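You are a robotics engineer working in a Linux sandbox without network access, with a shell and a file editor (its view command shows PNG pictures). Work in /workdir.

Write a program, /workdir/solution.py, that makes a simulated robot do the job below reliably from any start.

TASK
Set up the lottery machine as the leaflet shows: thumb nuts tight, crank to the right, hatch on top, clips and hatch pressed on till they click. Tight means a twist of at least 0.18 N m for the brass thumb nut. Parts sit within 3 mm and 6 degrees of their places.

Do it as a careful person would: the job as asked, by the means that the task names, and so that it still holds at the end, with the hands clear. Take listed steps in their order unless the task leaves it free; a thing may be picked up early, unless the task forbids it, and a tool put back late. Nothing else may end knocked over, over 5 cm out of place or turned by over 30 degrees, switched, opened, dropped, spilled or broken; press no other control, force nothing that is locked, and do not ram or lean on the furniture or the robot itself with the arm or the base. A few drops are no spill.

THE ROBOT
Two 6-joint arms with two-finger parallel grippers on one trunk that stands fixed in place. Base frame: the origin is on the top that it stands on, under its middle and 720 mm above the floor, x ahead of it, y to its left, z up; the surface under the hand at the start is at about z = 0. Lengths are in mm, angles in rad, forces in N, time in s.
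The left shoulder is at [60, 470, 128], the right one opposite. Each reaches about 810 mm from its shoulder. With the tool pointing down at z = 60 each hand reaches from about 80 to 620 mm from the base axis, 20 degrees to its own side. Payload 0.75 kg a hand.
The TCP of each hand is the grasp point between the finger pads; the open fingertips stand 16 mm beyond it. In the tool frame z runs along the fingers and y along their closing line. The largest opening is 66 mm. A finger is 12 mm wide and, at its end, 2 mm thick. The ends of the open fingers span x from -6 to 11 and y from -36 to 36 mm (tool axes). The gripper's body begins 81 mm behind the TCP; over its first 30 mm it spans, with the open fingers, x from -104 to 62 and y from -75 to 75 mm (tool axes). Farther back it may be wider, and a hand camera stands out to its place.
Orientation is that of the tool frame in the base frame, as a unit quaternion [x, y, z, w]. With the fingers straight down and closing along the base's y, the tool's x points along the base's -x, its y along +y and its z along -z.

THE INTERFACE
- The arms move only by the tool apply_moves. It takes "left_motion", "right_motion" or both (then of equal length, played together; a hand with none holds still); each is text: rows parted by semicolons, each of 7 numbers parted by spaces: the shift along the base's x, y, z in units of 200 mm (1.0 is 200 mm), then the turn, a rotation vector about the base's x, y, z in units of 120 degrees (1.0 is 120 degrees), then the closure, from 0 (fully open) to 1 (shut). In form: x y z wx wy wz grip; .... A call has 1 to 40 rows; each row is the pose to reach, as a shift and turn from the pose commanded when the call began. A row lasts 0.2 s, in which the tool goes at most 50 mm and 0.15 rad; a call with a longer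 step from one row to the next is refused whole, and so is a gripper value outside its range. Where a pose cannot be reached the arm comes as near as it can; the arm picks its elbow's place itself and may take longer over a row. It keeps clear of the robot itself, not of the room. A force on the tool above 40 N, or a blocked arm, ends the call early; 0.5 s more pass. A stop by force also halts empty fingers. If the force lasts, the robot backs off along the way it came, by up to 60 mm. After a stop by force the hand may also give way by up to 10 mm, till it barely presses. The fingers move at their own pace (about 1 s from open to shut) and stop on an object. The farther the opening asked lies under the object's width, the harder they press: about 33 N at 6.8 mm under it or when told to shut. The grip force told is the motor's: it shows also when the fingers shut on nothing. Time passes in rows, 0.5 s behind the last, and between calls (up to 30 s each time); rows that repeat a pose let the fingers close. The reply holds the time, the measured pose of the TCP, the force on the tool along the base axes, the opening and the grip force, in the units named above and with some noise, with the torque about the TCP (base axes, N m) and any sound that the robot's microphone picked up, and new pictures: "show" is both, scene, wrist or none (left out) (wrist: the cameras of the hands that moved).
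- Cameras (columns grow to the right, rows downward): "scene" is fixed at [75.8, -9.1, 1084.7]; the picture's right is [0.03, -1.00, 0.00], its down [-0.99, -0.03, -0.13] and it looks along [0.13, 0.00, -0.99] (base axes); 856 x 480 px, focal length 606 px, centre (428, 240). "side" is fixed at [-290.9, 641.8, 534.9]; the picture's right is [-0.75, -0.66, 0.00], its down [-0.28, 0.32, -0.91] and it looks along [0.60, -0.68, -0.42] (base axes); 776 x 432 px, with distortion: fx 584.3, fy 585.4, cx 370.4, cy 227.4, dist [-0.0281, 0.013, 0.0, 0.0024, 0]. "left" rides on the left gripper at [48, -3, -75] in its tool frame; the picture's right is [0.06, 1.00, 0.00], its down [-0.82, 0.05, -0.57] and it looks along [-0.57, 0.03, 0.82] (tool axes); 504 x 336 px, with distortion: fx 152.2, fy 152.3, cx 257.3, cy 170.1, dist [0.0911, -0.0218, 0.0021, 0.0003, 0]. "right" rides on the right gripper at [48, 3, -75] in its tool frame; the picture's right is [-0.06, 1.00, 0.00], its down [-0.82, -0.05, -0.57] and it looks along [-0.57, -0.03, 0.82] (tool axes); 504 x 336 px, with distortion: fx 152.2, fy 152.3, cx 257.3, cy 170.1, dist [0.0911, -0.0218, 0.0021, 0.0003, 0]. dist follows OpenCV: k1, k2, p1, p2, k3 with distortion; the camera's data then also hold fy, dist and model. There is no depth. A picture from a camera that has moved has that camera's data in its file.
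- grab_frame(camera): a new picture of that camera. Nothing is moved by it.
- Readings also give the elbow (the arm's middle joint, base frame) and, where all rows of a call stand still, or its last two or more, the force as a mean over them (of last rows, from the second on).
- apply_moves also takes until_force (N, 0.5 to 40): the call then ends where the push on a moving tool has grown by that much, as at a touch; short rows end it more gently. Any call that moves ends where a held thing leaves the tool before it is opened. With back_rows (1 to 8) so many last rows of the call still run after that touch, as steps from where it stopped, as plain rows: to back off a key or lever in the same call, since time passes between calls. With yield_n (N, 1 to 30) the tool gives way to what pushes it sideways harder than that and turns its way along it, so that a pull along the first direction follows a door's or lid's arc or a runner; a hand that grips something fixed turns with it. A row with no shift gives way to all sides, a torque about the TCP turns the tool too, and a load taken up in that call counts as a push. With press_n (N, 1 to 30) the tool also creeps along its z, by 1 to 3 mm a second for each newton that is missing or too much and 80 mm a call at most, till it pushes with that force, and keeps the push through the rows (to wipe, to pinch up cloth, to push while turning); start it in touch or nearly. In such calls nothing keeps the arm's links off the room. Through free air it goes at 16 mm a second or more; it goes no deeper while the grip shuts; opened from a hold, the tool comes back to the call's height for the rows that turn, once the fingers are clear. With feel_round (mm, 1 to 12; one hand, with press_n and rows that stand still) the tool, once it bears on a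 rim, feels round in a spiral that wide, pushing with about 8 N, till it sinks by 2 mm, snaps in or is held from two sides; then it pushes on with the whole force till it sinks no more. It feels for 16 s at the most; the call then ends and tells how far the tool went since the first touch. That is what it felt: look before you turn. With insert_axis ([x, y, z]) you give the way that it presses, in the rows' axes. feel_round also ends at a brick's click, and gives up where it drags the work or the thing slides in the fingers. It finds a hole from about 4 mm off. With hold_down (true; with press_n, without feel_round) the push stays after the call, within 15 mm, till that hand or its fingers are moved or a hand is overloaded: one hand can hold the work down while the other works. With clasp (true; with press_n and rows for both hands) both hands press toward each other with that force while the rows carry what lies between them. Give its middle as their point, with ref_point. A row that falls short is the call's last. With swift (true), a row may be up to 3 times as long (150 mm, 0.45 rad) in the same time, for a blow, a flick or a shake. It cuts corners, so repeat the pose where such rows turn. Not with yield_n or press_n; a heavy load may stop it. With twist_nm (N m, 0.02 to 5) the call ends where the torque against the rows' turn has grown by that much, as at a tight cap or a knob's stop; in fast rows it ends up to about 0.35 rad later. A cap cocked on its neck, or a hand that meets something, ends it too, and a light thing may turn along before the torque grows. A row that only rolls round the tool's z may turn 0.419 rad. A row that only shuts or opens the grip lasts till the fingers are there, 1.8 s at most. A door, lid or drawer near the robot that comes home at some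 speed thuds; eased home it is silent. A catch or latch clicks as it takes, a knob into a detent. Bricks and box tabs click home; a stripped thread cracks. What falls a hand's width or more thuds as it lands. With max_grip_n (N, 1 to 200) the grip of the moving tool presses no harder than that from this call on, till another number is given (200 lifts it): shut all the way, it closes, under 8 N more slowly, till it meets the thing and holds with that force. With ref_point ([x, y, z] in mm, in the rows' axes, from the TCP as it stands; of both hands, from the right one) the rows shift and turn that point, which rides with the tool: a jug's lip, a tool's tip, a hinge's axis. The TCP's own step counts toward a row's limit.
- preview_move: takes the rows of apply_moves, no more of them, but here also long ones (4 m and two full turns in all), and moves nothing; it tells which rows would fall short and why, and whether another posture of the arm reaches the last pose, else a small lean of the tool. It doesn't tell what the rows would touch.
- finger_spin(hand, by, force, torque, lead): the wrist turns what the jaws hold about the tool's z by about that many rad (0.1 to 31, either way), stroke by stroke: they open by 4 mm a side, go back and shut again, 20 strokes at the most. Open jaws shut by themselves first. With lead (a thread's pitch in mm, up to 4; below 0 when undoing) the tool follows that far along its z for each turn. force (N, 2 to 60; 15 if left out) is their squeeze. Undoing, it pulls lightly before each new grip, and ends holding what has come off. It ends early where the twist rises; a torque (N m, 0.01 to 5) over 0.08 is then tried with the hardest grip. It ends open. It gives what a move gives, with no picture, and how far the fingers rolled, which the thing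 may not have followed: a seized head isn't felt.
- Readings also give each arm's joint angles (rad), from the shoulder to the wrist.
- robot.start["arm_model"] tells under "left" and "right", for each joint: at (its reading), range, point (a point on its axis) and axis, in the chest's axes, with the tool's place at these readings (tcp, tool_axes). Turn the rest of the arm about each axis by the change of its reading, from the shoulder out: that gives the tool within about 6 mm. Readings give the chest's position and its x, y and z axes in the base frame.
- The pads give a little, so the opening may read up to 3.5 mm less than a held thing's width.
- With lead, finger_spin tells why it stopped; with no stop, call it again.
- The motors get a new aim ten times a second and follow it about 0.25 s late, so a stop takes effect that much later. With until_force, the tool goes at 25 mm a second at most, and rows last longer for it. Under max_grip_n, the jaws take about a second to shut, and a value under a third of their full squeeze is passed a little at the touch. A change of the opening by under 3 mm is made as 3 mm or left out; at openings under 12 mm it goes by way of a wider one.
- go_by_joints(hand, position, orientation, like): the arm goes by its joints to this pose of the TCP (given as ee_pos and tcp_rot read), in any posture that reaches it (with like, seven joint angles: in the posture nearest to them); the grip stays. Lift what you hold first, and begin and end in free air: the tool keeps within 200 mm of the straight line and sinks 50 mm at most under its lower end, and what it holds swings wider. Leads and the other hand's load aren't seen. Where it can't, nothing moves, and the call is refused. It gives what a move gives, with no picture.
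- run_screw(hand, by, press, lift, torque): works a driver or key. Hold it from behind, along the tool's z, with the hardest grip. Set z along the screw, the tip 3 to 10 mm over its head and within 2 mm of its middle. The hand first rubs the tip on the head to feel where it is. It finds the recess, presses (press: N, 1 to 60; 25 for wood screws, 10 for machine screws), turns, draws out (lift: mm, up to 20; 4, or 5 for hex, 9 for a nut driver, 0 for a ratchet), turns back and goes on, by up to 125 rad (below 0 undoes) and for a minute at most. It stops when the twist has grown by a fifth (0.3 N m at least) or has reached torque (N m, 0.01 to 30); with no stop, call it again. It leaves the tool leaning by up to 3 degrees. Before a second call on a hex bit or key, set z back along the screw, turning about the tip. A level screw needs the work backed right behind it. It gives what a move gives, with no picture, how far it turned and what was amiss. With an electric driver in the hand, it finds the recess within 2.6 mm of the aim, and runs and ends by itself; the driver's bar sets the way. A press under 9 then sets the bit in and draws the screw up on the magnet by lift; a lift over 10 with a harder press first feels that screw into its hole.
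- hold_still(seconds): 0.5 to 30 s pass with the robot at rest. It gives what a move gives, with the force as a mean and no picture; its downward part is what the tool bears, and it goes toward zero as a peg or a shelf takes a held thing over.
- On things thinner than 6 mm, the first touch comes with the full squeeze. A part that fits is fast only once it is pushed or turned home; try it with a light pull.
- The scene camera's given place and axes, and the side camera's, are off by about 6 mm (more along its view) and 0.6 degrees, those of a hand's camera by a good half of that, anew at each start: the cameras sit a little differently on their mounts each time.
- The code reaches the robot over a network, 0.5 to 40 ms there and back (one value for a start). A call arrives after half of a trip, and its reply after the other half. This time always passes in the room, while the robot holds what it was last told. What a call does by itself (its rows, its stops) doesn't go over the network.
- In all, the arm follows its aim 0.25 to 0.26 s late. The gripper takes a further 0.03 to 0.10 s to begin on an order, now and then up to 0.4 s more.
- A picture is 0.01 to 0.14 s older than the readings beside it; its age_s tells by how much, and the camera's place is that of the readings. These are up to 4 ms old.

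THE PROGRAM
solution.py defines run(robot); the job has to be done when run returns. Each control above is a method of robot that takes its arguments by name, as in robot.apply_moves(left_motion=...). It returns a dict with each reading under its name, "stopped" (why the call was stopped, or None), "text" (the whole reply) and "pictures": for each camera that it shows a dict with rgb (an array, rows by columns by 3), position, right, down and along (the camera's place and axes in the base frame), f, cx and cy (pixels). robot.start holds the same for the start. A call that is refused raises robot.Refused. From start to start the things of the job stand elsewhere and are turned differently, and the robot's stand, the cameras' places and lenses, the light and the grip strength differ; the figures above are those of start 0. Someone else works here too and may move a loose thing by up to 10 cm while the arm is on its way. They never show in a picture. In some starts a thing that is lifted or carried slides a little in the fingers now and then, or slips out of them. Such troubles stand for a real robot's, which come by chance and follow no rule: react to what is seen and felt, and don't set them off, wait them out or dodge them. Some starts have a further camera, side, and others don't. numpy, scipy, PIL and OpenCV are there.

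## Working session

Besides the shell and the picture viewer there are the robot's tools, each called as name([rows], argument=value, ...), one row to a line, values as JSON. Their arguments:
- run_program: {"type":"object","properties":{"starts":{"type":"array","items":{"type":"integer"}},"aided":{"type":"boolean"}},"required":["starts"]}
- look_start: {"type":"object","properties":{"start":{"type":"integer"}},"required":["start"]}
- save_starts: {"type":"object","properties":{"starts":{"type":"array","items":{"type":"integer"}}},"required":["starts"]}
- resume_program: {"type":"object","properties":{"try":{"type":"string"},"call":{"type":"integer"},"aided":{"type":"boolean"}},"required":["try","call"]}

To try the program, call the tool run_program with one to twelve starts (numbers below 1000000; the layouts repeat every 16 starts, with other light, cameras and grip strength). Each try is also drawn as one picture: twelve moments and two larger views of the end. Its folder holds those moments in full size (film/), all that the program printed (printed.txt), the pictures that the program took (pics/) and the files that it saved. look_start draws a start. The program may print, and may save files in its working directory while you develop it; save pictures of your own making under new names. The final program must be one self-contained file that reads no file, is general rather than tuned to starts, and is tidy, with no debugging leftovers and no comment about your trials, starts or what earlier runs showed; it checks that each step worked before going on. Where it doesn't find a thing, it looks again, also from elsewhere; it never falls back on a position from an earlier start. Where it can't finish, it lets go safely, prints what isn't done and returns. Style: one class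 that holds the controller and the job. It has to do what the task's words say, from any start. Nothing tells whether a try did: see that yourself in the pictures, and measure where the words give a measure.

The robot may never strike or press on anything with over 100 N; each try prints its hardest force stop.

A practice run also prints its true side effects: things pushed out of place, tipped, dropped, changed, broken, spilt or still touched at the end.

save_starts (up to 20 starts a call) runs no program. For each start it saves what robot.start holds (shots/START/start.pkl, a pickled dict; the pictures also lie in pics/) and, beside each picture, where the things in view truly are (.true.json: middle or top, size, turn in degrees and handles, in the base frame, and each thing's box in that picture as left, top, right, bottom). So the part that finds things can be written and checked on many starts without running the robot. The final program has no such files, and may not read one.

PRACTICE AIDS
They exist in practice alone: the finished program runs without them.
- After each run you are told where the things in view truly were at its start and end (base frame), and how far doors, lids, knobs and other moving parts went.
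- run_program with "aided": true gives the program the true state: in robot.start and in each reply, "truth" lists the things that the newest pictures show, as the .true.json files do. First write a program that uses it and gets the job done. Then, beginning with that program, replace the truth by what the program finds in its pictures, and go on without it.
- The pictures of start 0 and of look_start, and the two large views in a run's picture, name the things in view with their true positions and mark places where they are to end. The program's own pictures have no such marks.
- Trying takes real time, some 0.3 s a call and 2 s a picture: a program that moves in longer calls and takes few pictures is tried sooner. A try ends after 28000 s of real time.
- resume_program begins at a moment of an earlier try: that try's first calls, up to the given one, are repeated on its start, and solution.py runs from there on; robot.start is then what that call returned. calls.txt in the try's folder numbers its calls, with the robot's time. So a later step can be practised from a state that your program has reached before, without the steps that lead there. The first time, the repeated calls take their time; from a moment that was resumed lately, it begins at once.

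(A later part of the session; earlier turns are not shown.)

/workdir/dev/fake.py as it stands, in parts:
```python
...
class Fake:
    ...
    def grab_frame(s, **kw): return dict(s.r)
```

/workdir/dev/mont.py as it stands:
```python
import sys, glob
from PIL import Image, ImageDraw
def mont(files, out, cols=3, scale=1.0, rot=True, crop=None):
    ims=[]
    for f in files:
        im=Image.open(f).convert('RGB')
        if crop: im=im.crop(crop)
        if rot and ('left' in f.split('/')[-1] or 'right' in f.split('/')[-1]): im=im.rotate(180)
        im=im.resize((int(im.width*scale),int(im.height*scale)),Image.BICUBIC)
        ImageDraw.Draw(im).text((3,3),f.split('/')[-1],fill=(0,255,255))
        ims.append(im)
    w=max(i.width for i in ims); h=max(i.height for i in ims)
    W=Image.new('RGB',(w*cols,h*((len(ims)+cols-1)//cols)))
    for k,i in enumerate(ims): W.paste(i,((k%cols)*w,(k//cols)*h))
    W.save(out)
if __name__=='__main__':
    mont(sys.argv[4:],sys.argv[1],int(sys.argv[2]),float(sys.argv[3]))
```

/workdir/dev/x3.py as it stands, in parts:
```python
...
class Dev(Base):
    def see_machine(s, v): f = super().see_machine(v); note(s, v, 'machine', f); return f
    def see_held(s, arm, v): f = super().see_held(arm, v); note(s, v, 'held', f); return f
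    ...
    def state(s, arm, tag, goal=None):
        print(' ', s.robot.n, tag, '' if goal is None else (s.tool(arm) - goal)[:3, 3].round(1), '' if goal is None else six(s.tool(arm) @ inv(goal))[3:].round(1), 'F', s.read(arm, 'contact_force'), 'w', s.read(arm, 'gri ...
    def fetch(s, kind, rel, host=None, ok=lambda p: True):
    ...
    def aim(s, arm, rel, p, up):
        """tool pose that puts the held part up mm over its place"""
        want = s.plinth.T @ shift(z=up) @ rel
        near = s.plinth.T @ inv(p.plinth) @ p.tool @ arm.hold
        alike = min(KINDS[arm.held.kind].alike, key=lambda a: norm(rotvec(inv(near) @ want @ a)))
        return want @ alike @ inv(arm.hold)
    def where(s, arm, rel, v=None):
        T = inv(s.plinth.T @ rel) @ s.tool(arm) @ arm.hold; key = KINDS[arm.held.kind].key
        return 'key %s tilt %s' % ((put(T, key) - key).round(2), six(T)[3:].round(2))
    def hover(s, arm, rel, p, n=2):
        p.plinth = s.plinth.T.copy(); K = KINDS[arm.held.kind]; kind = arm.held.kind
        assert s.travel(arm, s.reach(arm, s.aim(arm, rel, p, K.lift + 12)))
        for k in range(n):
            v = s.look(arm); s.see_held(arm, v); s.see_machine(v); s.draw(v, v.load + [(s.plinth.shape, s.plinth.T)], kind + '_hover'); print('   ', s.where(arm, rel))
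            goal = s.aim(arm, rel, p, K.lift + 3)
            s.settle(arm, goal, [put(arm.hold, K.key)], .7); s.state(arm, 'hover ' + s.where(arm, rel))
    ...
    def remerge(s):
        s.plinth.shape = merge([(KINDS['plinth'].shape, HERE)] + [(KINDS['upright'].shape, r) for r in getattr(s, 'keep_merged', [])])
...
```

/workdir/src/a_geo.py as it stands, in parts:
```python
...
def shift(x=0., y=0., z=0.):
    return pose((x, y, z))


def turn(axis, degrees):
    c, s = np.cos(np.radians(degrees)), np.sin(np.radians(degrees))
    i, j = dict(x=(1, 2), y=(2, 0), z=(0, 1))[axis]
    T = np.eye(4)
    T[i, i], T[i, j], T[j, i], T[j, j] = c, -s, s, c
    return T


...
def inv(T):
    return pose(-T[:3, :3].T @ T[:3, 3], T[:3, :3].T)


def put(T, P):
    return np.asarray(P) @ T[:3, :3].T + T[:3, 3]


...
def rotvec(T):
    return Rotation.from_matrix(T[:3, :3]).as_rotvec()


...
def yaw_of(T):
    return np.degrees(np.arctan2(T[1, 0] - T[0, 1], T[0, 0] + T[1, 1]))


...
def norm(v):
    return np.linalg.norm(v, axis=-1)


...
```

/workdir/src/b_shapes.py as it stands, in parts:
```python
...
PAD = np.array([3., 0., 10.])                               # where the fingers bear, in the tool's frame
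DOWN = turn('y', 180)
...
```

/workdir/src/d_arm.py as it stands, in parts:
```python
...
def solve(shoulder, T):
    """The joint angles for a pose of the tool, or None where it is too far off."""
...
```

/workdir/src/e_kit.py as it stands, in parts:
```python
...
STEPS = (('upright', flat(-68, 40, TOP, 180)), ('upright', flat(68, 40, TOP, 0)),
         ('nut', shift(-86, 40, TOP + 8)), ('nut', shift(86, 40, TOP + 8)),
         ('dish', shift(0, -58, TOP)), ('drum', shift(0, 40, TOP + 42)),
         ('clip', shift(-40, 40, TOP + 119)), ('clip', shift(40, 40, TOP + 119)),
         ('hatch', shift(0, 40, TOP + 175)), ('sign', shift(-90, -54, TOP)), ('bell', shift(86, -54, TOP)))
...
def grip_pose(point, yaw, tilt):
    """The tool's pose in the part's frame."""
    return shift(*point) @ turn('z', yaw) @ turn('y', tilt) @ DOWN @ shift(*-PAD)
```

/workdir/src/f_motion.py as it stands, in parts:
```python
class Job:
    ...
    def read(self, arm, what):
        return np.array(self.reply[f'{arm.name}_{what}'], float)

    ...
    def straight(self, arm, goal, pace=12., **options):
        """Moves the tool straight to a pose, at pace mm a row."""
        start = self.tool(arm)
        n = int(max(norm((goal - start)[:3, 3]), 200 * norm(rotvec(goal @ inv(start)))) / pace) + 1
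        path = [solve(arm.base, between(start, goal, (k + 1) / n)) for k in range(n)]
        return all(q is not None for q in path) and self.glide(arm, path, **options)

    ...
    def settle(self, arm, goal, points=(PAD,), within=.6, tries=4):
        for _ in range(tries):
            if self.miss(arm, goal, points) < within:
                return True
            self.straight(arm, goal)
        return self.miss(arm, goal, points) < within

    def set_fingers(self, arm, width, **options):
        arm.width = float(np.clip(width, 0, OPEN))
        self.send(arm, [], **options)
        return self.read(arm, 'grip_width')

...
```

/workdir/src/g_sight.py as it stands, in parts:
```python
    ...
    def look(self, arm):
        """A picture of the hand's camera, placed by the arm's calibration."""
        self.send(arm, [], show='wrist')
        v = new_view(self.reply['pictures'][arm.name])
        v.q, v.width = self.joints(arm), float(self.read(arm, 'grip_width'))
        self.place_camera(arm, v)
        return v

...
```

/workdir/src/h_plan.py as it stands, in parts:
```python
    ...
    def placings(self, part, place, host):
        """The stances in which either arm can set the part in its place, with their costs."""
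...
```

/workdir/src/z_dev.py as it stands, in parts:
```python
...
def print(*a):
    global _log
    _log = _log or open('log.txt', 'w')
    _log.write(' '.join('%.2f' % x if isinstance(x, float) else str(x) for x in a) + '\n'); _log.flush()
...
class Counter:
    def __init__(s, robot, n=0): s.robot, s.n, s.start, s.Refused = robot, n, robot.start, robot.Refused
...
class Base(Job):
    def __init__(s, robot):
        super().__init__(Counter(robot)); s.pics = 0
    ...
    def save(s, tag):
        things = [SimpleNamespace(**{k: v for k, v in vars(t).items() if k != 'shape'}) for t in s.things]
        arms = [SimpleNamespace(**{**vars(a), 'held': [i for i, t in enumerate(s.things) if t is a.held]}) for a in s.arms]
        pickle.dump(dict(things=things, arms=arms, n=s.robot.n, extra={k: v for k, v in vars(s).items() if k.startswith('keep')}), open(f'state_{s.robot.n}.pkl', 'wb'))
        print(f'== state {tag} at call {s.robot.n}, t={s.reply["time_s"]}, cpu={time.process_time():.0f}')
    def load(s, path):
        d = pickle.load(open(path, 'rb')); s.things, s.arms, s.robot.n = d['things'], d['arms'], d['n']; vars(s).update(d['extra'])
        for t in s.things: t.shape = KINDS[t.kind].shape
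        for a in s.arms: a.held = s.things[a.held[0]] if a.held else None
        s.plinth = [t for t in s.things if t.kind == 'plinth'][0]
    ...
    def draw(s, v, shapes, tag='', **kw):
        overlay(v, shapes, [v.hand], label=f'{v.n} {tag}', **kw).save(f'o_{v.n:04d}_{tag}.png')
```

View /workdir/start0/pics/000_side.png

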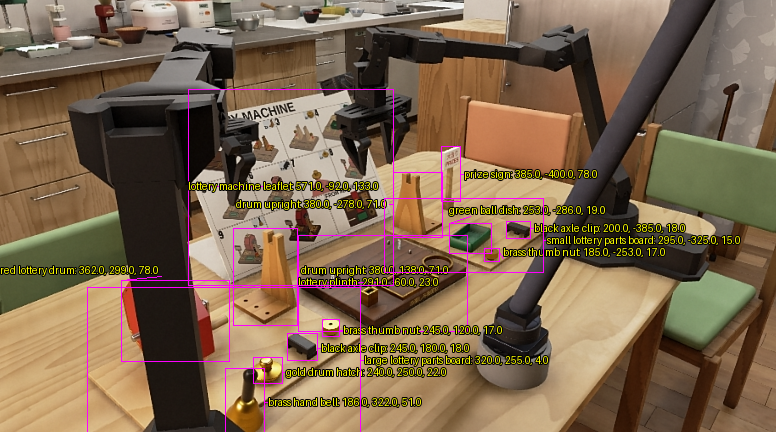

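```bash
cd /workdir; ls runs/012_start0; cat runs/012_start0/log.txt | tail -50; python3 -c "
import json;d=json.load(open('shots/0/pics/000_scene.true.json'))
for t in d['things']: print(t)
print({k:v for k,v in d.items() if k!='things'})"
```

```text
calls.txt
film
film.png
log.txt
o_0035_upright_pre.png
o_0041_upright_held.png
o_0043_upright_hover.png
o_0046_upright_hover.png
o_0051_upright_down.png
o_0054_upright_left.png
o_0057_upright_pre.png
o_0063_upright_held.png
o_0065_upright_hover.png
o_0068_upright_hover.png
o_0076_upright_down.png
o_0079_upright_left.png
pics
printed.txt
solution.py
state_33.pkl
state_46.pkl
state_54.pkl
state_71.pkl
state_79.pkl
  38 at grip [ 0.1 -0.8  0.4] [-0.   0.   0.1] F [ 4.7 -4.4  1.5] w 49.0 0.1
  39 shut [-0.3 -0.6  0.4] [-0.1  0.1  0. ] F [-0.6 -0.1  0.4] w 35.3 33.3
  40 lifted [-0.8  0.7 -1.6] [-0.  0. -0.] F [ 3.1 -2.5 -1.4] w 35.3 32.8
   see held score 0.49 n 182 change [ 0.33 -0.48 -0.    0.01 -0.07 -0.05]
   see held score 0.57 n 187 change [-0.02 -0.04 -0.74 -0.22  0.07 -0.19]
   see machine score 0.77 n 299 change [-0.58  0.17 -0.8   0.15 -0.11  0.17]
    key [ 1.16  0.34 34.  ] tilt [ 0.2  -0.44 -0.  ]
  45 hover key [ 0.03 -0.13 22.81] tilt [-0.05 -0.03 -0.19]   F [-1.2  1.8 -2.4] w 35.3 33.3
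   see held score 0.56 n 188 change [ 0.41  0.07 -0.01  0.08 -0.21  0.05]
   see machine score 0.76 n 304 change [ 0.12  0.33 -0.84  0.16 -0.09 -0.01]
    key [ 0.04  0.18 22.6 ] tilt [ 0.02  0.22 -0.25]
  46 hover key [ 0.04  0.18 22.6 ] tilt [ 0.02  0.22 -0.25]   F [-2.7  2.5 -3.8] w 35.3 32.8
== state hover upright at call 46, t=131.4, cpu=12
  47 down 16 key [ 0.3  -0.05 15.22] tilt [-0.01 -0.19 -0.05]   F [ 0.1 -0.7 -1.9] w 35.3 33.0
  48 down 8 key [-0.4  -0.38  9.79] tilt [-0.11  0.05 -0.27]   F [ 0.8 -1.2 -0.4] w 35.3 33.0
  49 down 3 key [1.11 1.07 3.22] tilt [ 0.1  -0.27 -0.11]   F [-4.6  7.1 -4.9] w 35.3 32.4
  50 down -3 key [-1.04 -0.41  0.52] tilt [-0.06  0.24 -0.13]   F [ 0.9 -2.1  1.2] w 35.3 33.1
   see held score 0.60 n 187 change [-0.31  0.04  0.13  0.12  0.46 -0.2 ]
   see machine score 0.76 n 300 change [ 0.44 -0.33 -0.95  0.22 -0.09  0.04]
    key [-0.06 -0.39  0.96] tilt [ 0.17 -0.23 -0.02]
   see machine score 0.74 n 343 change [-0.68 -0.08 -0.75  0.13 -0.1  -0.17]
   see upright score 0.53 n 201 change [-0.04  0.02 -0.44  0.01  0.5  -0.5 ]
  RESULT upright [-0.1  -0.36  0.45  0.18  0.28 -0.53]
== state left upright at call 54, t=142.6, cpu=14
upright right lean 0.16 cam 0.00
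   see upright score 0.52 n 222 change [ 0.14 -0.89 -1.21 -0.24  0.44  0.31]
  60 at grip [-0.6 -0.2  0. ] [-0.1  0.1  0.1] F [-3.2 -2.2 -1.4] w 49.0 0.1
  61 shut [-0.2 -0.1 -0.2] [ 0.1 -0.1  0.1] F [-0.8 -0.9 -0.1] w 35.4 33.2
  62 lifted [ 0.5  0.3 -1.4] [ 0.1 -0.1  0.1] F [ 4.5  3.6 -0.1] w 35.4 32.6
   see held score 0.45 n 225 change [ 0.55  0.74  0.91 -0.1   0.26 -0.09]
   see held score 0.55 n 226 change [ 0.12  0.15 -0.26  0.17 -0.19  0.09]
   see machine score 0.71 n 445 change [ 1.35 -0.78 -0.26 -0.25  0.08 -0.03]
    key [-0.94 -0.13 33.  ] tilt [ 0.29 -0.09  0.28]
  67 hover key [-0.44 -0.22 23.05] tilt [-0.05 -0.11  0.06]   F [ 0.2 -0.3 -0.6] w 35.4 33.2
   see held score 0.57 n 226 change [-0.03  0.05  0.    0.03  0.02  0.01]
   see machine score 0.71 n 458 change [ 0.24  0.33 -0.48 -0.23  0.1   0.1 ]
    key [-0.62 -0.67 23.29] tilt [-0.03 -0.16 -0.04]
  71 hover key [-0.09 -0.45 22.54] tilt [ 0.04 -0.08 -0.02]   F [-1.2 -0.8 -2.2] w 35.4 32.8
== state hover upright at call 71, t=173.7, cpu=16
  72 down 16 key [-0.65  0.64 16.92] tilt [ 0.1   0.17 -0.27]   F [3.7 5.5 0.4] w 35.4 32.7
  73 down 8 key [ 1.36 -0.73  8.1 ] tilt [-0.05 -0.15 -0.18]   F [-1.8 -1.8 -3.1] w 35.4 32.6
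  74 down 3 key [ 0.7  -0.61  2.87] tilt [-0.22 -0.16 -0.13]   F [ 1.8  3.8 -0.6] w 35.4 33.3
  75 down -3 key [-0.28  0.26 -0.03] tilt [ 0.01  0.09 -0.08]   F [5.5 6.7 6.2] w 35.4 33.0
   see held score 0.54 n 226 change [-0.03 -0.   -0.08  0.05 -0.25 -0.06]
   see machine score 0.68 n 453 change [-0.44 -0.04 -0.28 -0.35  0.26 -0.  ]
    key [-0.42  0.41 -0.04] tilt [ 0.18  0.18 -0.02]
   see machine score 0.70 n 519 change [-0.03  0.31 -0.16 -0.22  0.19 -0.17]
   see upright score 0.65 n 224 change [-0.09 -0.   -0.17 -0.42  0.01 -0.02]
  RESULT upright [-0.51  0.41 -0.14 -0.25  0.2  -0.04]
== state left upright at call 79, t=184.4, cpu=16
{'name': 'lottery plinth', 'centre': [291.0, -60.0, 23.0], 'size': [240.0, 190.0, 46.0], 'yaw': -93.0, 'tilt': 0, 'foot_top_z': [0.0, 46.0], 'box': [390, 147, 530, 263]}
{'name': 'drum upright', 'centre': [380.0, 138.0, 71.0], 'size': [70.0, 80.0, 125.0], 'yaw': 90.0, 'tilt': 0, 'foot_top_z': [8.0, 133.0], 'box': [333, 124, 373, 177]}
{'name': 'drum upright', 'centre': [380.0, -278.0, 71.0], 'size': [70.0, 80.0, 125.0], 'yaw': -90.0, 'tilt': 0, 'foot_top_z': [8.0, 133.0], 'box': [566, 129, 601, 158]}
{'name': 'red lottery drum', 'centre': [362.0, 299.0, 78.0], 'size': [146.0, 140.0, 140.0], 'yaw': -90.0, 'tilt': 0, 'foot_top_z': [8.0, 148.0], 'box': [212, 128, 302, 195]}
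{'name': 'green ball dish', 'centre': [253.0, -286.0, 19.0], 'size': [86.0, 52.0, 22.0], 'yaw': -85.0, 'tilt': 0, 'foot_top_z': [8.0, 30.0], 'box': [562, 212, 615, 245]}
{'name': 'prize sign', 'centre': [385.0, -400.0, 78.0], 'size': [60.0, 8.0, 140.0], 'yaw': -90.0, 'tilt': 0, 'foot_top_z': [8.0, 148.0], 'box': [648, 133, 698, 159]}
{'name': 'brass hand bell', 'centre': [186.0, 322.0, 51.0], 'size': [48.0, 48.0, 94.0], 'yaw': 81.0, 'tilt': 17, 'foot_top_z': [-1.0, 104.0], 'box': [225, 238, 260, 265]}
{'name': 'brass thumb nut', 'centre': [245.0, 120.0, 17.0], 'size': [27.0, 27.0, 17.0], 'yaw': -90.0, 'tilt': 0, 'foot_top_z': [8.0, 25.0], 'box': [352, 219, 367, 235]}
{'name': 'black axle clip', 'centre': [245.0, 180.0, 18.0], 'size': [18.0, 45.0, 19.0], 'yaw': -90.0, 'tilt': 0, 'foot_top_z': [8.0, 27.0], 'box': [320, 213, 332, 240]}
{'name': 'brass thumb nut', 'centre': [185.0, -253.0, 17.0], 'size': [27.0, 27.0, 17.0], 'yaw': -35.0, 'tilt': 0, 'foot_top_z': [8.0, 25.0], 'box': [561, 258, 578, 274]}
{'name': 'black axle clip', 'centre': [200.0, -385.0, 18.0], 'size': [18.0, 45.0, 19.0], 'yaw': -90.0, 'tilt': 0, 'foot_top_z': [8.0, 27.0], 'box': [637, 246, 651, 273]}
{'name': 'gold drum hatch', 'centre': [240.0, 250.0, 22.0], 'size': [42.0, 42.0, 28.0], 'yaw': -90.0, 'tilt': 0, 'foot_top_z': [8.0, 36.0], 'box': [275, 217, 299, 240]}
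{'name': 'large lottery parts board', 'centre': [320.0, 255.0, 4.0], 'size': [320.0, 230.0, 8.0], 'yaw': -90.0, 'tilt': 0, 'foot_top_z': [0.0, 8.0], 'box': [195, 125, 378, 251]}
{'name': 'lottery machine leaflet', 'centre': [571.0, -92.0, 133.0], 'size': [420.0, 193.0, 265.0], 'yaw': -94.0, 'tilt': 0, 'foot_top_z': [0.0, 265.0], 'box': [359, 0, 629, 120]}
{'name': 'small lottery parts board', 'centre': [295.0, -325.0, 15.0], 'size': [210.0, 260.0, 30.0], 'yaw': -90.0, 'tilt': 0, 'foot_top_z': [0.0, 30.0], 'box': [549, 137, 666, 280]}
{'time_s': 0.0}
```

```bash
cd /workdir; cat > dev/r.py <<'EOF'
def run(robot):
    s = Dev(robot); s.load('/workdir/runs/012_start0/state_79.pkl'); s.remerge()
    for kind, rel in STEPS[2:4]:
        place = s.plinth.T @ rel
        part = min([t for t in s.things if t.kind == kind and not t.placed], key=lambda t: norm((t.T - place)[:3, 3]))
        for p in s.placings(part, place, s.plinth)[:6]:
            print(p.arm.name, p.lean, 'cost', p.cost, 'blur', p.blur, 'yaw in plinth', yaw_of(inv(s.plinth.T) @ p.tool @ inv(DOWN)), solve(p.arm.base, p.tool))
    kind, rel = STEPS[2]
    arm, part, p = s.fetch(kind, rel, ok=lambda p: p.lean < 2)
    s.hover(arm, rel, p); s.keep_p = p.tool; s.keep_arm = arm.name; s.save('hover nut')
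    for up in (10, 7, 4, 1, -2):
        s.straight(arm, s.aim(arm, rel, p, up), 3, free=False); s.state(arm, 'down %d ' % up + s.where(arm, rel))
    v = s.look(arm); s.see_held(arm, v); s.see_machine(v); s.draw(v, v.load + [(s.plinth.shape, s.plinth.T)], kind + '_down'); print('   ', s.where(arm, rel))
    s.save('down')
EOF
./mk dev/x3.py dev/r.py
```

```text
(no output)
```

resume_program(try="012_start0", call=79, aided=true)

```text
start 0: the program crashed; ended at 184 s after 0 calls; force stops 0; side effects: none; picture: runs/013_start0/film.png
truly, at the start (base frame, mm): lottery plinth middle [291.0, -60.0, 23.0], turned -93.0 degrees; drum upright middle [380.0, 138.0, 71.0], turned 90.0 degrees; drum upright middle [380.0, -278.0, 71.0], turned -90.0 degrees; red lottery drum middle [362.0, 299.0, 78.0], turned -90.0 degrees; green ball dish middle [253.0, -286.0, 19.0], turned -85.0 degrees; prize sign middle [385.0, -400.0, 78.0], turned -90.0 degrees; brass hand bell middle [186.0, 322.0, 51.0], turned 81.0 degrees; brass thumb nut middle [245.0, 120.0, 17.0], turned -90.0 degrees; black axle clip middle [245.0, 180.0, 18.0], turned -90.0 degrees; brass thumb nut middle [185.0, -253.0, 17.0], turned -35.0 degrees; black axle clip middle [200.0, -385.0, 18.0], turned -90.0 degrees; gold drum hatch middle [240.0, 250.0, 22.0], turned -90.0 degrees; large lottery parts board middle [320.0, 255.0, 4.0], turned -90.0 degrees; lottery machine leaflet middle [571.0, -92.0, 133.0], turned -94.0 degrees; small lottery parts board middle [295.0, -325.0, 15.0], turned -90.0 degrees
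truly, at the end (base frame, mm): lottery plinth middle [291.0, -60.0, 23.0], turned -93.0 degrees; drum upright middle [336.0, 5.0, 85.0], turned 86.0 degrees; drum upright middle [328.0, -130.0, 85.0], turned -93.0 degrees; red lottery drum middle [362.0, 299.0, 78.0], turned -90.0 degrees; green ball dish middle [253.0, -286.0, 19.0], turned -85.0 degrees; prize sign middle [385.0, -400.0, 78.0], turned -90.0 degrees; brass hand bell middle [186.0, 322.0, 51.0], turned 81.0 degrees; brass thumb nut middle [245.0, 120.0, 17.0], turned -90.0 degrees; black axle clip middle [245.0, 180.0, 18.0], turned -90.0 degrees; brass thumb nut middle [185.0, -253.0, 17.0], turned -35.0 degrees; black axle clip middle [200.0, -385.0, 18.0], turned -90.0 degrees; gold drum hatch middle [240.0, 250.0, 22.0], turned -90.0 degrees; lottery machine leaflet middle [571.0, -92.0, 133.0], turned -94.0 degrees; small lottery parts board middle [295.0, -325.0, 15.0], turned -90.0 degrees; large lottery parts board middle [320.0, 255.0, 4.0], turned -90.0 degrees
Traceback (most recent call last):
  File "solution.py", line 1164, in run
    s = Dev(robot); s.load('/workdir/runs/012_start0/state_79.pkl'); s.remerge()
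  File "solution.py", line 1078, in __init__
    super().__init__(Counter(robot)); s.pics = 0
    ~~~~~~~~~~~~~~~~^^^^^^^^^^^^^^^^
  File "solution.py", line 625, in __init__
    self.arms = [self.new_arm('left', 470), self.new_arm('right', -470)]
                 ~~~~~~~~~~~~^^^^^^^^^^^^^
  File "solution.py", line 634, in new_arm
    v = new_view(self.robot.start['pictures'][name])
                 ~~~~~~~~~~~~~~~~~~~~~~~~~~~~^^^^^^
KeyError: 'left'
```

```bash
cd /workdir; python3 - <<'EOF'
p='src/z_dev.py'; t=open(p).read()
t=t.replace("""        super().__init__(Counter(robot)); s.pics = 0
""","""        c = Counter(robot)
        if not {'left', 'right'} <= set(c.start.get('pictures', {})):
            c.start = dict(c.start, pictures=pickle.load(open('/workdir/shots/0/start.pkl', 'rb'))['pictures'])
        super().__init__(c); s.reply = robot.start; s.pics = 0
""")
open(p,'w').write(t)
EOF
./mk dev/x3.py dev/r.py
```

```text
(no output)
```

resume_program(try="012_start0", call=79, aided=true)

```text
start 0: the program ran to its end; ended at 225 s after 21 calls; force stops 0; side effects: drum post0 is still touched; drum nut0 is still touched; picture: runs/014_start0/film.png
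truly, at the start (base frame, mm): lottery plinth middle [291.0, -60.0, 23.0], turned -93.0 degrees; drum upright middle [380.0, 138.0, 71.0], turned 90.0 degrees; drum upright middle [380.0, -278.0, 71.0], turned -90.0 degrees; red lottery drum middle [362.0, 299.0, 78.0], turned -90.0 degrees; green ball dish middle [253.0, -286.0, 19.0], turned -85.0 degrees; prize sign middle [385.0, -400.0, 78.0], turned -90.0 degrees; brass hand bell middle [186.0, 322.0, 51.0], turned 81.0 degrees; brass thumb nut middle [245.0, 120.0, 17.0], turned -90.0 degrees; black axle clip middle [245.0, 180.0, 18.0], turned -90.0 degrees; brass thumb nut middle [185.0, -253.0, 17.0], turned -35.0 degrees; black axle clip middle [200.0, -385.0, 18.0], turned -90.0 degrees; gold drum hatch middle [240.0, 250.0, 22.0], turned -90.0 degrees; large lottery parts board middle [320.0, 255.0, 4.0], turned -90.0 degrees; lottery machine leaflet middle [571.0, -92.0, 133.0], turned -94.0 degrees; small lottery parts board middle [295.0, -325.0, 15.0], turned -90.0 degrees
truly, at the end (base frame, mm): lottery plinth middle [291.0, -60.0, 23.0], turned -93.0 degrees; drum upright middle [335.0, 6.0, 84.0], turned 86.0 degrees; drum upright middle [328.0, -130.0, 85.0], turned -93.0 degrees; red lottery drum middle [362.0, 299.0, 78.0], turned -90.0 degrees; green ball dish middle [253.0, -286.0, 19.0], turned -85.0 degrees; prize sign middle [385.0, -400.0, 78.0], turned -90.0 degrees; brass hand bell middle [186.0, 322.0, 51.0], turned 81.0 degrees; brass thumb nut middle [337.0, 23.0, 46.0], turned -115.0 degrees; black axle clip middle [245.0, 180.0, 18.0], turned -90.0 degrees; brass thumb nut middle [185.0, -253.0, 17.0], turned -35.0 degrees; black axle clip middle [200.0, -385.0, 18.0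], turned -90.0 degrees; gold drum hatch middle [240.0, 250.0, 22.0], turned -90.0 degrees; large lottery parts board middle [320.0, 255.0, 4.0], turned -90.0 degrees; lottery machine leaflet middle [571.0, -92.0, 133.0], turned -94.0 degrees; small lottery parts board middle [295.0, -325.0, 15.0], turned -90.0 degrees
```

```bash
cd /workdir/runs/014_start0; cat log.txt; ls; python3 ../../dev/mont.py ../../tmp/m.png 2 0.75 o_*nut_pre.png o_*held.png $(ls o_*hover.png | tail -1) o_*down.png
```

```text
left 0.29 cost 2.62 blur 0.93 yaw in plinth -0.00 [-1.01  0.87  0.95 -0.    1.33  0.61]
left 9.76 cost 3.14 blur 0.99 yaw in plinth 15.00 [-0.99  0.75  1.17 -0.07  1.07  0.41]
left 19.76 cost 3.75 blur 1.01 yaw in plinth 15.00 [-0.96  0.66  1.36 -0.19  0.82  0.51]
right 0.29 cost 3.90 blur 0.94 yaw in plinth -0.00 [1.05 1.04 0.63 0.   1.47 2.67]
left 29.87 cost 3.93 blur 0.94 yaw in plinth -15.00 [-0.84  0.69  1.35 -0.58  0.91  1.36]
left 39.95 cost 4.36 blur 1.01 yaw in plinth 150.00 [-0.75  0.78  1.28 -0.79  1.1  -1.36]
right 0.29 cost 2.68 blur 0.94 yaw in plinth 180.00 [ 0.87  0.53  1.52  0.01  1.09 -0.65]
right 10.13 cost 3.21 blur 1.00 yaw in plinth 165.00 [ 0.83  0.44  1.67  0.1   0.88 -0.48]
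right 20.24 cost 3.84 blur 1.03 yaw in plinth -165.00 [ 0.72  0.43  1.71  0.41  0.86 -1.31]
right 30.24 cost 4.01 blur 0.95 yaw in plinth -165.00 [ 0.64  0.42  1.79  0.68  0.82 -1.59]
right 40.24 cost 4.47 blur 0.91 yaw in plinth -165.00 [ 0.56  0.44  1.86  0.96  0.83 -1.89]
right 40.28 cost 4.48 blur 1.03 yaw in plinth 30.00 [0.53 0.53 1.73 0.85 1.03 1.12]
nut left lean 0.29 cam 0.00
   see nut score 0.71 n 71 change [ 0.67 -2.57 -0.18  0.01  0.01 -0.  ]
  85 at grip [ 0.2 -0.7 -0.7] [-0.   0.   0.3] F [ 3.  -3.7  0. ] w 40.3 0.1
  86 shut [-0.2 -1.2 -0.8] [-0.3  0.1 -0.3] F [ 0.7 -2.5 -0.4] w 24.1 33.3
  87 lifted [-0.6  1.5 -2.3] [ 0.1  0.  -0.2] F [-0.1 -1.2 -2.2] w 24.1 33.4
   see held score 0.66 n 53 change [ 0.74 -0.94  0.06  0.19 -1.13 -0.07]
   see held score 0.58 n 53 change [ 0.14 -0.08 -0.34 -0.04 -0.02 -0.01]
   see machine score 0.60 n 328 change [-0.62 -0.7  -0.31 -0.24 -0.09 -0.04]
    key [ 1.11 -0.53 25.32] tilt [ -0.29   0.46 -30.01]
  91 hover key [ 0.5  -0.01 15.19] tilt [ -0.17  -0.02 -29.89]   F [-1.4  1.9 -1.7] w 24.1 33.2
   see held score 0.66 n 53 change [-0.04 -0.03 -0.07 -0.01 -0.29 -0.  ]
   see machine score 0.58 n 320 change [-0.2   0.17 -0.25 -0.17 -0.08  0.03]
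    key [ 0.81 -0.02 15.22] tilt [ -0.15  -0.34 -29.91]
  94 hover key [ 0.37  0.38 14.98] tilt [  0.06  -0.19 -30.08]   F [ 0.9 -1.9 -0.7] w 24.1 33.5
== state hover nut at call 94, t=217.4, cpu=4
  95 down 10 key [-0.58 -0.3  10.23] tilt [  0.01  -0.04 -30.05]   F [-1.5  3.3 -2. ] w 24.1 32.6
  96 down 7 key [0.42 0.28 8.6 ] tilt [  0.12  -0.1  -30.06]   F [ 4.6 -8.1  3.3] w 24.1 32.9
  97 down 4 key [0.49 0.16 8.36] tilt [  0.16  -0.26 -30.07]   F [ 6.5 -8.8  6.4] w 24.1 32.6
  98 down 1 key [0.66 0.14 8.22] tilt [  0.21  -0.42 -29.92]   F [ 4.4 -6.   9.3] w 24.1 33.4
  99 down -2 key [1.05 0.01 7.94] tilt [  0.57  -0.74 -29.71]   F [ 2.4 -4.1 10. ] w 24.1 32.6
   see held score 0.64 n 53 change [ 0.19 -0.1   0.19  0.22  1.85 -0.02]
   see machine score 0.54 n 325 change [ 0.19 -0.09 -0.64 -0.07 -0.12  0.12]
    key [0.37 0.21 8.19] tilt [ -0.24   1.04 -29.81]
== state down at call 100, t=225.4, cpu=5
calls.txt
film
film.png
log.txt
o_0082_nut_pre.png
o_0088_nut_held.png
o_0090_nut_hover.png
o_0092_nut_hover.png
o_0100_nut_down.png
pics
printed.txt
solution.py
state_100.pkl
state_94.pkl
```

View /workdir/tmp/m.png

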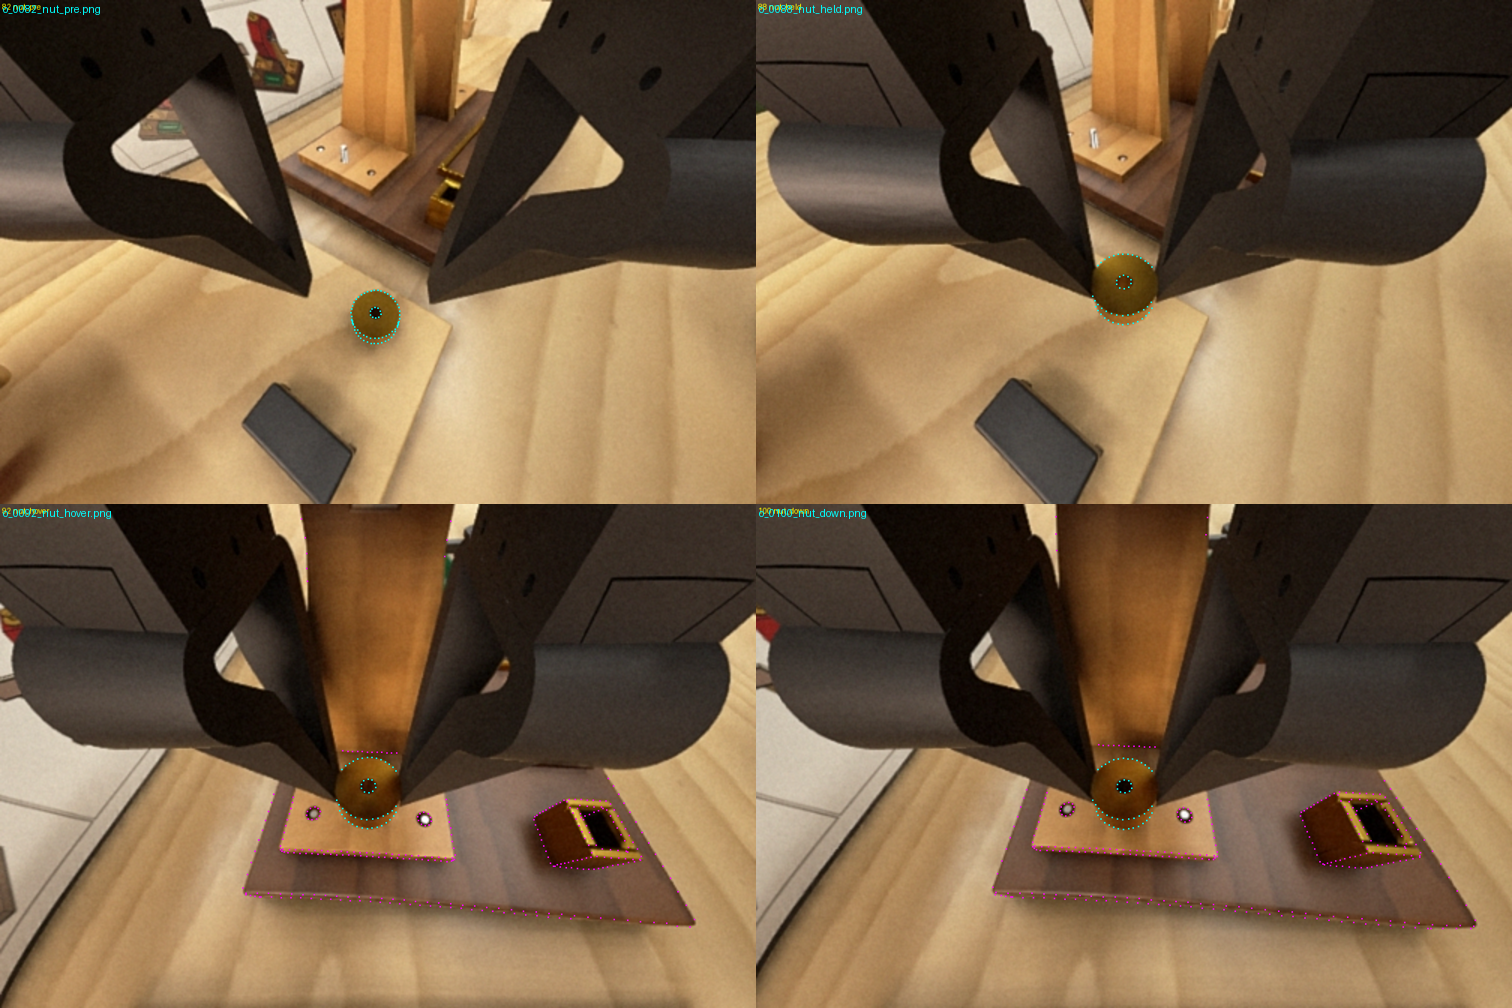

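```bash
cd /workdir; cat > dev/r.py <<'EOF'
def run(robot):
    s = Dev(robot); s.load('/workdir/runs/014_start0/state_100.pkl'); s.remerge()
    arm = s.arms[0]; kind, rel = STEPS[2]; part = arm.held
    seat = s.plinth.T @ rel
    def tool(up, a): return seat @ shift(z=up) @ turn('z', a) @ grip_pose((0, 0, 14), 0, 0)
    def rep(tag, goal):
        T = inv(seat) @ s.tool(arm); lag = np.degrees(rotvec(inv(goal) @ s.tool(arm)))
        print(s.robot.n, tag, 'pad', (put(T, PAD) - (0, 0, 14)).round(2), 'lag', lag.round(2), 'F', s.read(arm, 'contact_force'), 'M', s.read(arm, 'moment'), 'w', s.read(arm, 'grip_width'), s.read(arm, 'finger_force'), 't', s.reply['time_s'])
    def truth():
        r = s.robot.grab_frame(camera='left')
        print('   truth', [(t['centre'], t['yaw'], t['tilt'], t['foot_top_z']) for t in r['truth'] if 'nut' in t['name'] and t['centre'][0] > 300])
    up = 8
    s.straight(arm, tool(up - 4, 0), free=False); rep('ease', tool(up - 4, 0)); truth()
    for k in range(14):
        s.straight(arm, tool(up - 3, -20), 28, free=False); rep('turned', tool(up - 3, -20))
        up = put(inv(seat) @ s.tool(arm), PAD)[2] - 14
        s.set_fingers(arm, 34); arm.held = None
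        s.straight(arm, tool(up, 20), 28); rep('back', tool(up, 20))
        if k % 3 == 0: truth()
        s.set_fingers(arm, 0); rep('shut', tool(up, 20))
    s.save('turning')
EOF
./mk dev/x3.py dev/r.py
```

```text
(no output)
```

resume_program(try="014_start0", call=100, aided=true)

```text
start 0: the program ran to its end; ended at 313 s after 63 calls; force stops 0; side effects: drum post0 is still touched; drum nut0 is still touched; picture: runs/015_start0/film.png
truly, at the start (base frame, mm): lottery plinth middle [291.0, -60.0, 23.0], turned -93.0 degrees; drum upright middle [380.0, 138.0, 71.0], turned 90.0 degrees; drum upright middle [380.0, -278.0, 71.0], turned -90.0 degrees; red lottery drum middle [362.0, 299.0, 78.0], turned -90.0 degrees; green ball dish middle [253.0, -286.0, 19.0], turned -85.0 degrees; prize sign middle [385.0, -400.0, 78.0], turned -90.0 degrees; brass hand bell middle [186.0, 322.0, 51.0], turned 81.0 degrees; brass thumb nut middle [245.0, 120.0, 17.0], turned -90.0 degrees; black axle clip middle [245.0, 180.0, 18.0], turned -90.0 degrees; brass thumb nut middle [185.0, -253.0, 17.0], turned -35.0 degrees; black axle clip middle [200.0, -385.0, 18.0], turned -90.0 degrees; gold drum hatch middle [240.0, 250.0, 22.0], turned -90.0 degrees; large lottery parts board middle [320.0, 255.0, 4.0], turned -90.0 degrees; lottery machine leaflet middle [571.0, -92.0, 133.0], turned -94.0 degrees; small lottery parts board middle [295.0, -325.0, 15.0], turned -90.0 degrees
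truly, at the end (base frame, mm): lottery plinth middle [291.0, -60.0, 23.0], turned -93.0 degrees; drum upright middle [336.0, 4.0, 85.0], turned 87.0 degrees; drum upright middle [328.0, -130.0, 85.0], turned -93.0 degrees; red lottery drum middle [362.0, 299.0, 78.0], turned -90.0 degrees; green ball dish middle [253.0, -286.0, 19.0], turned -85.0 degrees; prize sign middle [385.0, -400.0, 78.0], turned -90.0 degrees; brass hand bell middle [186.0, 322.0, 51.0], turned 81.0 degrees; brass thumb nut middle [336.0, 23.0, 43.0], turned -7.0 degrees; black axle clip middle [245.0, 180.0, 18.0], turned -90.0 degrees; brass thumb nut middle [185.0, -253.0, 17.0], turned -35.0 degrees; black axle clip middle [200.0, -385.0, 18.0], turned -90.0 degrees; gold drum hatch middle [240.0, 250.0, 22.0], turned -90.0 degrees; large lottery parts board middle [320.0, 255.0, 4.0], turned -90.0 degrees; lottery machine leaflet middle [571.0, -92.0, 133.0], turned -94.0 degrees; small lottery parts board middle [295.0, -325.0, 15.0], turned -90.0 degrees
```

```bash
cd /workdir/runs/015_start0; cat log.txt
```

```text
101 ease pad [2.21 0.03 6.71] lag [-0.34 -0.71  0.05] F [ 0.9 -3.   1.1] M [0.04 0.04 0.06] w 24.1 33.2 t 226.70
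   truth [([336.0, 23.0, 46.0], -115.0, 0, [37.0, 54.0])]
103 turned pad [ 2.02 -0.03  6.51] lag [-0.33 -0.58 -0.46] F [ 0.6 -1.8  0.8] M [-0.12  0.07  0.09] w 24.1 33.4 t 228.20
105 back pad [0.43 0.61 8.7 ] lag [-0.18 -0.44 -0.16] F [ 2.1 -2.7 -0.7] M [-0.03  0.1   0.06] w 34.1 0.0 t 231.50
   truth [([336.0, 23.0, 44.0], -134.0, 0, [36.0, 53.0])]
107 shut pad [0.96 0.63 8.66] lag [-0.16 -0.6  -0.16] F [ 2.6 -3.6  0.4] M [0.05 0.08 0.03] w 24.2 33.4 t 232.50
108 turned pad [ 1.47 -0.17  8.6 ] lag [-0.16 -0.2   0.01] F [-0.8 -0.1  1.9] M [-0.08  0.13  0.06] w 24.0 32.9 t 234.60
110 back pad [-0.38  0.35  8.39] lag [-0.03  0.17  0.06] F [ 0.   0.4 -0.3] M [0.08 0.15 0.04] w 34.0 0.1 t 237.70
111 shut pad [-0.69 -0.05  8.53] lag [-0.05  0.32  0.05] F [-2.2  4.7  0.1] M [-0.15  0.03 -0.03] w 24.0 33.1 t 238.80
112 turned pad [-1.03  0.47  8.58] lag [-0.03  0.03 -0.15] F [-1.8  3.6  0.2] M [0.   0.15 0.06] w 24.0 32.6 t 240.90
114 back pad [-0.32 -0.64  7.79] lag [-0.03  0.16  0.07] F [-2.7  3.5 -1.8] M [-0.07  0.02 -0.01] w 34.0 0.0 t 244.00
115 shut pad [-0.76 -0.15  8.02] lag [-0.12  0.23  0.06] F [-3.4  5.6 -0.3] M [-0.14 -0.01  0.01] w 24.1 32.7 t 244.90
116 turned pad [-0.65  0.62  8.  ] lag [-0.1   0.12 -0.15] F [ 1.6 -3.1  2.7] M [ 0.23 -0.01  0.11] w 24.0 32.8 t 247.10
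118 back pad [-0.27 -0.    8.52] lag [-0.12  0.23  0.21] F [ 0.2  1.6 -1.1] M [ 0.07  0.11 -0.06] w 34.0 0.0 t 250.20
   truth [([336.0, 23.0, 44.0], 89.0, 0, [36.0, 53.0])]
120 shut pad [1.21 0.48 8.12] lag [-0.21 -0.28  0.08] F [ 5.4 -7.   0.2] M [ 0.14  0.08 -0.08] w 24.2 33.2 t 251.30
121 turned pad [ 0.97 -0.02  7.9 ] lag [-0.26 -0.26 -0.07] F [ 1.4 -2.6  2.6] M [0.05 0.19 0.13] w 24.1 32.8 t 253.40
123 back pad [-0.21 -0.35  7.86] lag [ 0.    0.   -0.02] F [-2.8  3.4 -2.3] M [-0.12  0.    0.01] w 34.1 0.0 t 256.50
124 shut pad [-0.63  0.06  7.88] lag [-0.16 -0.02 -0.01] F [-1.5  1.5 -0.7] M [-0.19  0.01 -0.02] w 24.1 32.8 t 257.40
125 turned pad [-0.42  0.57  7.73] lag [-0.06 -0.13 -0.23] F [ 0.8 -1.1  1.8] M [0.03 0.05 0.06] w 24.0 32.8 t 259.60
127 back pad [0.06 0.68 7.14] lag [-0.13 -0.18  0.25] F [ 2.6 -3.6  0.4] M [ 0.04  0.09 -0.03] w 34.0 0.1 t 262.60
128 shut pad [0.18 0.3  7.14] lag [-0.13 -0.18  0.25] F [-1.7  2.3  0.1] M [-0.12  0.05 -0.02] w 24.2 32.6 t 263.60
129 turned pad [0.31 0.08 6.98] lag [-0.2   0.05 -0.13] F [ 3.7 -5.7  2. ] M [0.18 0.13 0.08] w 24.2 32.8 t 265.70
131 back pad [-0.4   0.63  7.39] lag [-0.02  0.16 -0.03] F [-0.3 -0.2 -0.9] M [-0.05  0.06 -0.01] w 34.2 0.1 t 268.80
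   truth [([336.0, 23.0, 44.0], -46.0, 0, [35.0, 52.0])]
133 shut pad [-0.28  0.25  7.39] lag [-0.02  0.17  0.07] F [-1.9  2.6 -0.8] M [-0.17  0.01  0.01] w 24.2 33.2 t 269.70
134 turned pad [-0.2   0.25  7.08] lag [-0.19  0.06 -0.07] F [ 3.  -4.   2.1] M [ 0.19  0.1  -0.02] w 24.1 32.9 t 271.90
136 back pad [-0.17 -0.44  6.84] lag [-0.14 -0.19 -0.15] F [-1.  -0.1 -0.5] M [-0.01  0.1  -0.05] w 34.1 0.0 t 274.90
137 shut pad [-0.38 -0.16  6.85] lag [-0.14 -0.19 -0.15] F [ 0.2  2.  -0.3] M [-0.18  0.    0.  ] w 24.1 33.1 t 275.90
138 turned pad [-0.45  0.59  6.97] lag [-0.03  0.03 -0.23] F [ 0.9 -0.4  1.4] M [0.   0.1  0.02] w 24.0 32.9 t 278.00
140 back pad [-0.48 -0.15  7.42] lag [-0.05  0.32  0.06] F [-0.8  2.9 -1. ] M [ 0.02  0.07 -0.07] w 34.0 0.0 t 281.10
141 shut pad [0.14 0.29 7.58] lag [-0.09  0.07  0.07] F [ 3.9 -8.   1.1] M [0.17 0.04 0.04] w 24.2 33.1 t 282.00
142 turned pad [0.13 0.21 7.31] lag [-0.16 -0.2  -0.22] F [ 2.3 -3.5  3.9] M [ 0.17  0.22 -0.09] w 24.2 32.5 t 284.10
144 back pad [1.05 0.73 7.14] lag [-0.07 -0.09 -0.02] F [ 3.9 -5.5  0.6] M [ 0.07  0.12 -0.11] w 34.2 0.2 t 287.20
   truth [([336.0, 23.0, 43.0], 179.0, 0, [35.0, 52.0])]
146 shut pad [1.34 0.85 7.13] lag [-0.07 -0.09 -0.02] F [ 3.5 -3.8 -0.1] M [ 0.    0.11 -0.03] w 24.1 32.9 t 288.10
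147 turned pad [ 1.32 -0.1   6.87] lag [-0.45 -0.39 -0.11] F [ 1.4 -2.6  0.9] M [ 0.01  0.25 -0.1 ] w 24.0 32.6 t 290.30
149 back pad [-0.93 -0.11  7.36] lag [0.01 0.01 0.08] F [ 1.2 -0.2 -0.8] M [ 0.04  0.13 -0.08] w 34.0 0.1 t 293.40
150 shut pad [-0.93 -0.2   7.46] lag [0.01 0.01 0.08] F [-1.7  2.  -0.2] M [-0.17  0.01 -0.04] w 24.1 33.4 t 294.30
151 turned pad [-0.76  0.7   7.2 ] lag [-0.1   0.12 -0.23] F [ 0.2 -0.5  1.8] M [0.03 0.09 0.04] w 24.1 32.9 t 296.40
153 back pad [0.14 0.45 6.95] lag [-0.   -0.   -0.18] F [ 0.2  0.5 -2.2] M [-0.1   0.01 -0.03] w 34.1 0.0 t 299.50
154 shut pad [0.15 0.35 7.05] lag [-0.   -0.   -0.18] F [-1.8  1.1 -0.4] M [-0.18  0.02 -0.02] w 24.2 32.6 t 300.40
155 turned pad [0.2  0.28 7.08] lag [-0.19  0.06 -0.07] F [ 1.1 -0.6  1.1] M [0.1  0.18 0.07] w 24.2 33.2 t 302.60
157 back pad [-1.16 -0.35  7.38] lag [0.14 0.19 0.07] F [-0.9  1.3 -1. ] M [0.02 0.07 0.01] w 34.2 0.0 t 305.60
   truth [([336.0, 23.0, 43.0], 44.0, 0, [34.0, 51.0])]
159 shut pad [-1.06 -0.2   7.4 ] lag [-0.02  0.17  0.08] F [-0.4  0.6 -0.4] M [-0.11  0.03  0.  ] w 24.1 33.2 t 306.60
160 turned pad [-1.02  0.74  7.35] lag [-0.23 -0.11 -0.54] F [0.6 0.7 2.5] M [0.09 0.19 0.05] w 24.1 32.6 t 308.70
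162 back pad [ 0.38 -0.19  6.17] lag [-0.16 -0.02  0.09] F [ 1.3 -1.8 -0.3] M [ 0.06  0.12 -0.06] w 34.1 0.1 t 311.80
163 shut pad [0.04 0.31 6.2 ] lag [-0.25  0.04  0.08] F [-1.4  2.   0. ] M [-0.15 -0.02 -0.01] w 24.2 32.8 t 312.70
== state turning at call 163, t=312.7, cpu=1
```

```bash
cd /workdir; cat > dev/r.py <<'EOF'
def run(robot):
    s = Dev(robot); s.load('/workdir/runs/015_start0/state_163.pkl'); s.remerge()
    arm = s.arms[0]; kind, rel = STEPS[2]
    seat = s.plinth.T @ rel
    def tool(up, a): return seat @ shift(z=up) @ turn('z', a) @ grip_pose((0, 0, 14), 0, 0)
    def rep(tag, goal):
        T = inv(seat) @ s.tool(arm); lag = np.degrees(rotvec(inv(goal) @ s.tool(arm)))
        print(s.robot.n, tag, 'pad', (put(T, PAD) - (0, 0, 14)).round(2), 'lag', lag.round(2), 'F', s.read(arm, 'contact_force'), 'M', s.read(arm, 'moment'), 'w', s.read(arm, 'grip_width'), s.read(arm, 'finger_force'), 't', s.reply['time_s'])
        return lag[2]
    def truth():
        r = s.robot.grab_frame(camera='left')
        print('   truth', [(t['centre'], t['yaw'], t['tilt'], t['foot_top_z']) for t in r['truth'] if 'nut' in t['name'] and t['centre'][0] > 300])
    up = 4.; t0 = time.time()
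    for k in range(40):
        done = s.straight(arm, tool(up - 1, -20), 20, free=False, twist_nm=.15); lag = rep('turned', tool(up - 1, -20))
        if not done or lag < -1.2: break
        up = max(0, up - .16)
        s.set_fingers(arm, 34)
        s.straight(arm, tool(up, 20), 28)
        if k % 6 == 0: truth()
        s.set_fingers(arm, 0)
    print('real', time.time() - t0); print(s.reply['text']); truth()
    s.save('seated')
    s.set_fingers(arm, 34); s.straight(arm, tool(0, 20), 28); s.settle(arm, tool(0, 20)); s.set_fingers(arm, 0); rep('shut', tool(0, 20)); truth()
    s.save('regrip')
    for a in range(19, -21, -1):
        s.straight(arm, tool(0, a), free=False); rep('a %d' % a, tool(0, a))
        if a % 4 == 0: truth()
EOF
./mk dev/x3.py dev/r.py
```

```text
(no output)
```

resume_program(try="015_start0", call=163, aided=true)

```text
start 0: the program ran to its end; ended at 444 s after 102 calls; force stops 0; side effects: drum post0 is still touched; drum nut0 is still touched; picture: runs/016_start0/film.png
truly, at the start (base frame, mm): lottery plinth middle [291.0, -60.0, 23.0], turned -93.0 degrees; drum upright middle [380.0, 138.0, 71.0], turned 90.0 degrees; drum upright middle [380.0, -278.0, 71.0], turned -90.0 degrees; red lottery drum middle [362.0, 299.0, 78.0], turned -90.0 degrees; green ball dish middle [253.0, -286.0, 19.0], turned -85.0 degrees; prize sign middle [385.0, -400.0, 78.0], turned -90.0 degrees; brass hand bell middle [186.0, 322.0, 51.0], turned 81.0 degrees; brass thumb nut middle [245.0, 120.0, 17.0], turned -90.0 degrees; black axle clip middle [245.0, 180.0, 18.0], turned -90.0 degrees; brass thumb nut middle [185.0, -253.0, 17.0], turned -35.0 degrees; black axle clip middle [200.0, -385.0, 18.0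], turned -90.0 degrees; gold drum hatch middle [240.0, 250.0, 22.0], turned -90.0 degrees; large lottery parts board middle [320.0, 255.0, 4.0], turned -90.0 degrees; lottery machine leaflet middle [571.0, -92.0, 133.0], turned -94.0 degrees; small lottery parts board middle [295.0, -325.0, 15.0], turned -90.0 degrees
truly, at the end (base frame, mm): lottery plinth middle [291.0, -60.0, 23.0], turned -93.0 degrees; drum upright middle [334.0, 4.0, 85.0], turned 87.0 degrees; drum upright middle [328.0, -130.0, 85.0], turned -93.0 degrees; red lottery drum middle [362.0, 299.0, 78.0], turned -90.0 degrees; green ball dish middle [253.0, -286.0, 19.0], turned -85.0 degrees; prize sign middle [385.0, -400.0, 78.0], turned -90.0 degrees; brass hand bell middle [186.0, 322.0, 51.0], turned 81.0 degrees; brass thumb nut middle [336.0, 24.0, 41.0], turned -155.0 degrees; black axle clip middle [245.0, 180.0, 18.0], turned -90.0 degrees; brass thumb nut middle [185.0, -253.0, 17.0], turned -35.0 degrees; black axle clip middle [200.0, -385.0, 18.0], turned -90.0 degrees; gold drum hatch middle [240.0, 250.0, 22.0], turned -90.0 degrees; large lottery parts board middle [320.0, 255.0, 4.0], turned -90.0 degrees; lottery machine leaflet middle [571.0, -92.0, 133.0], turned -94.0 degrees; small lottery parts board middle [295.0, -325.0, 15.0], turned -90.0 degrees
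```

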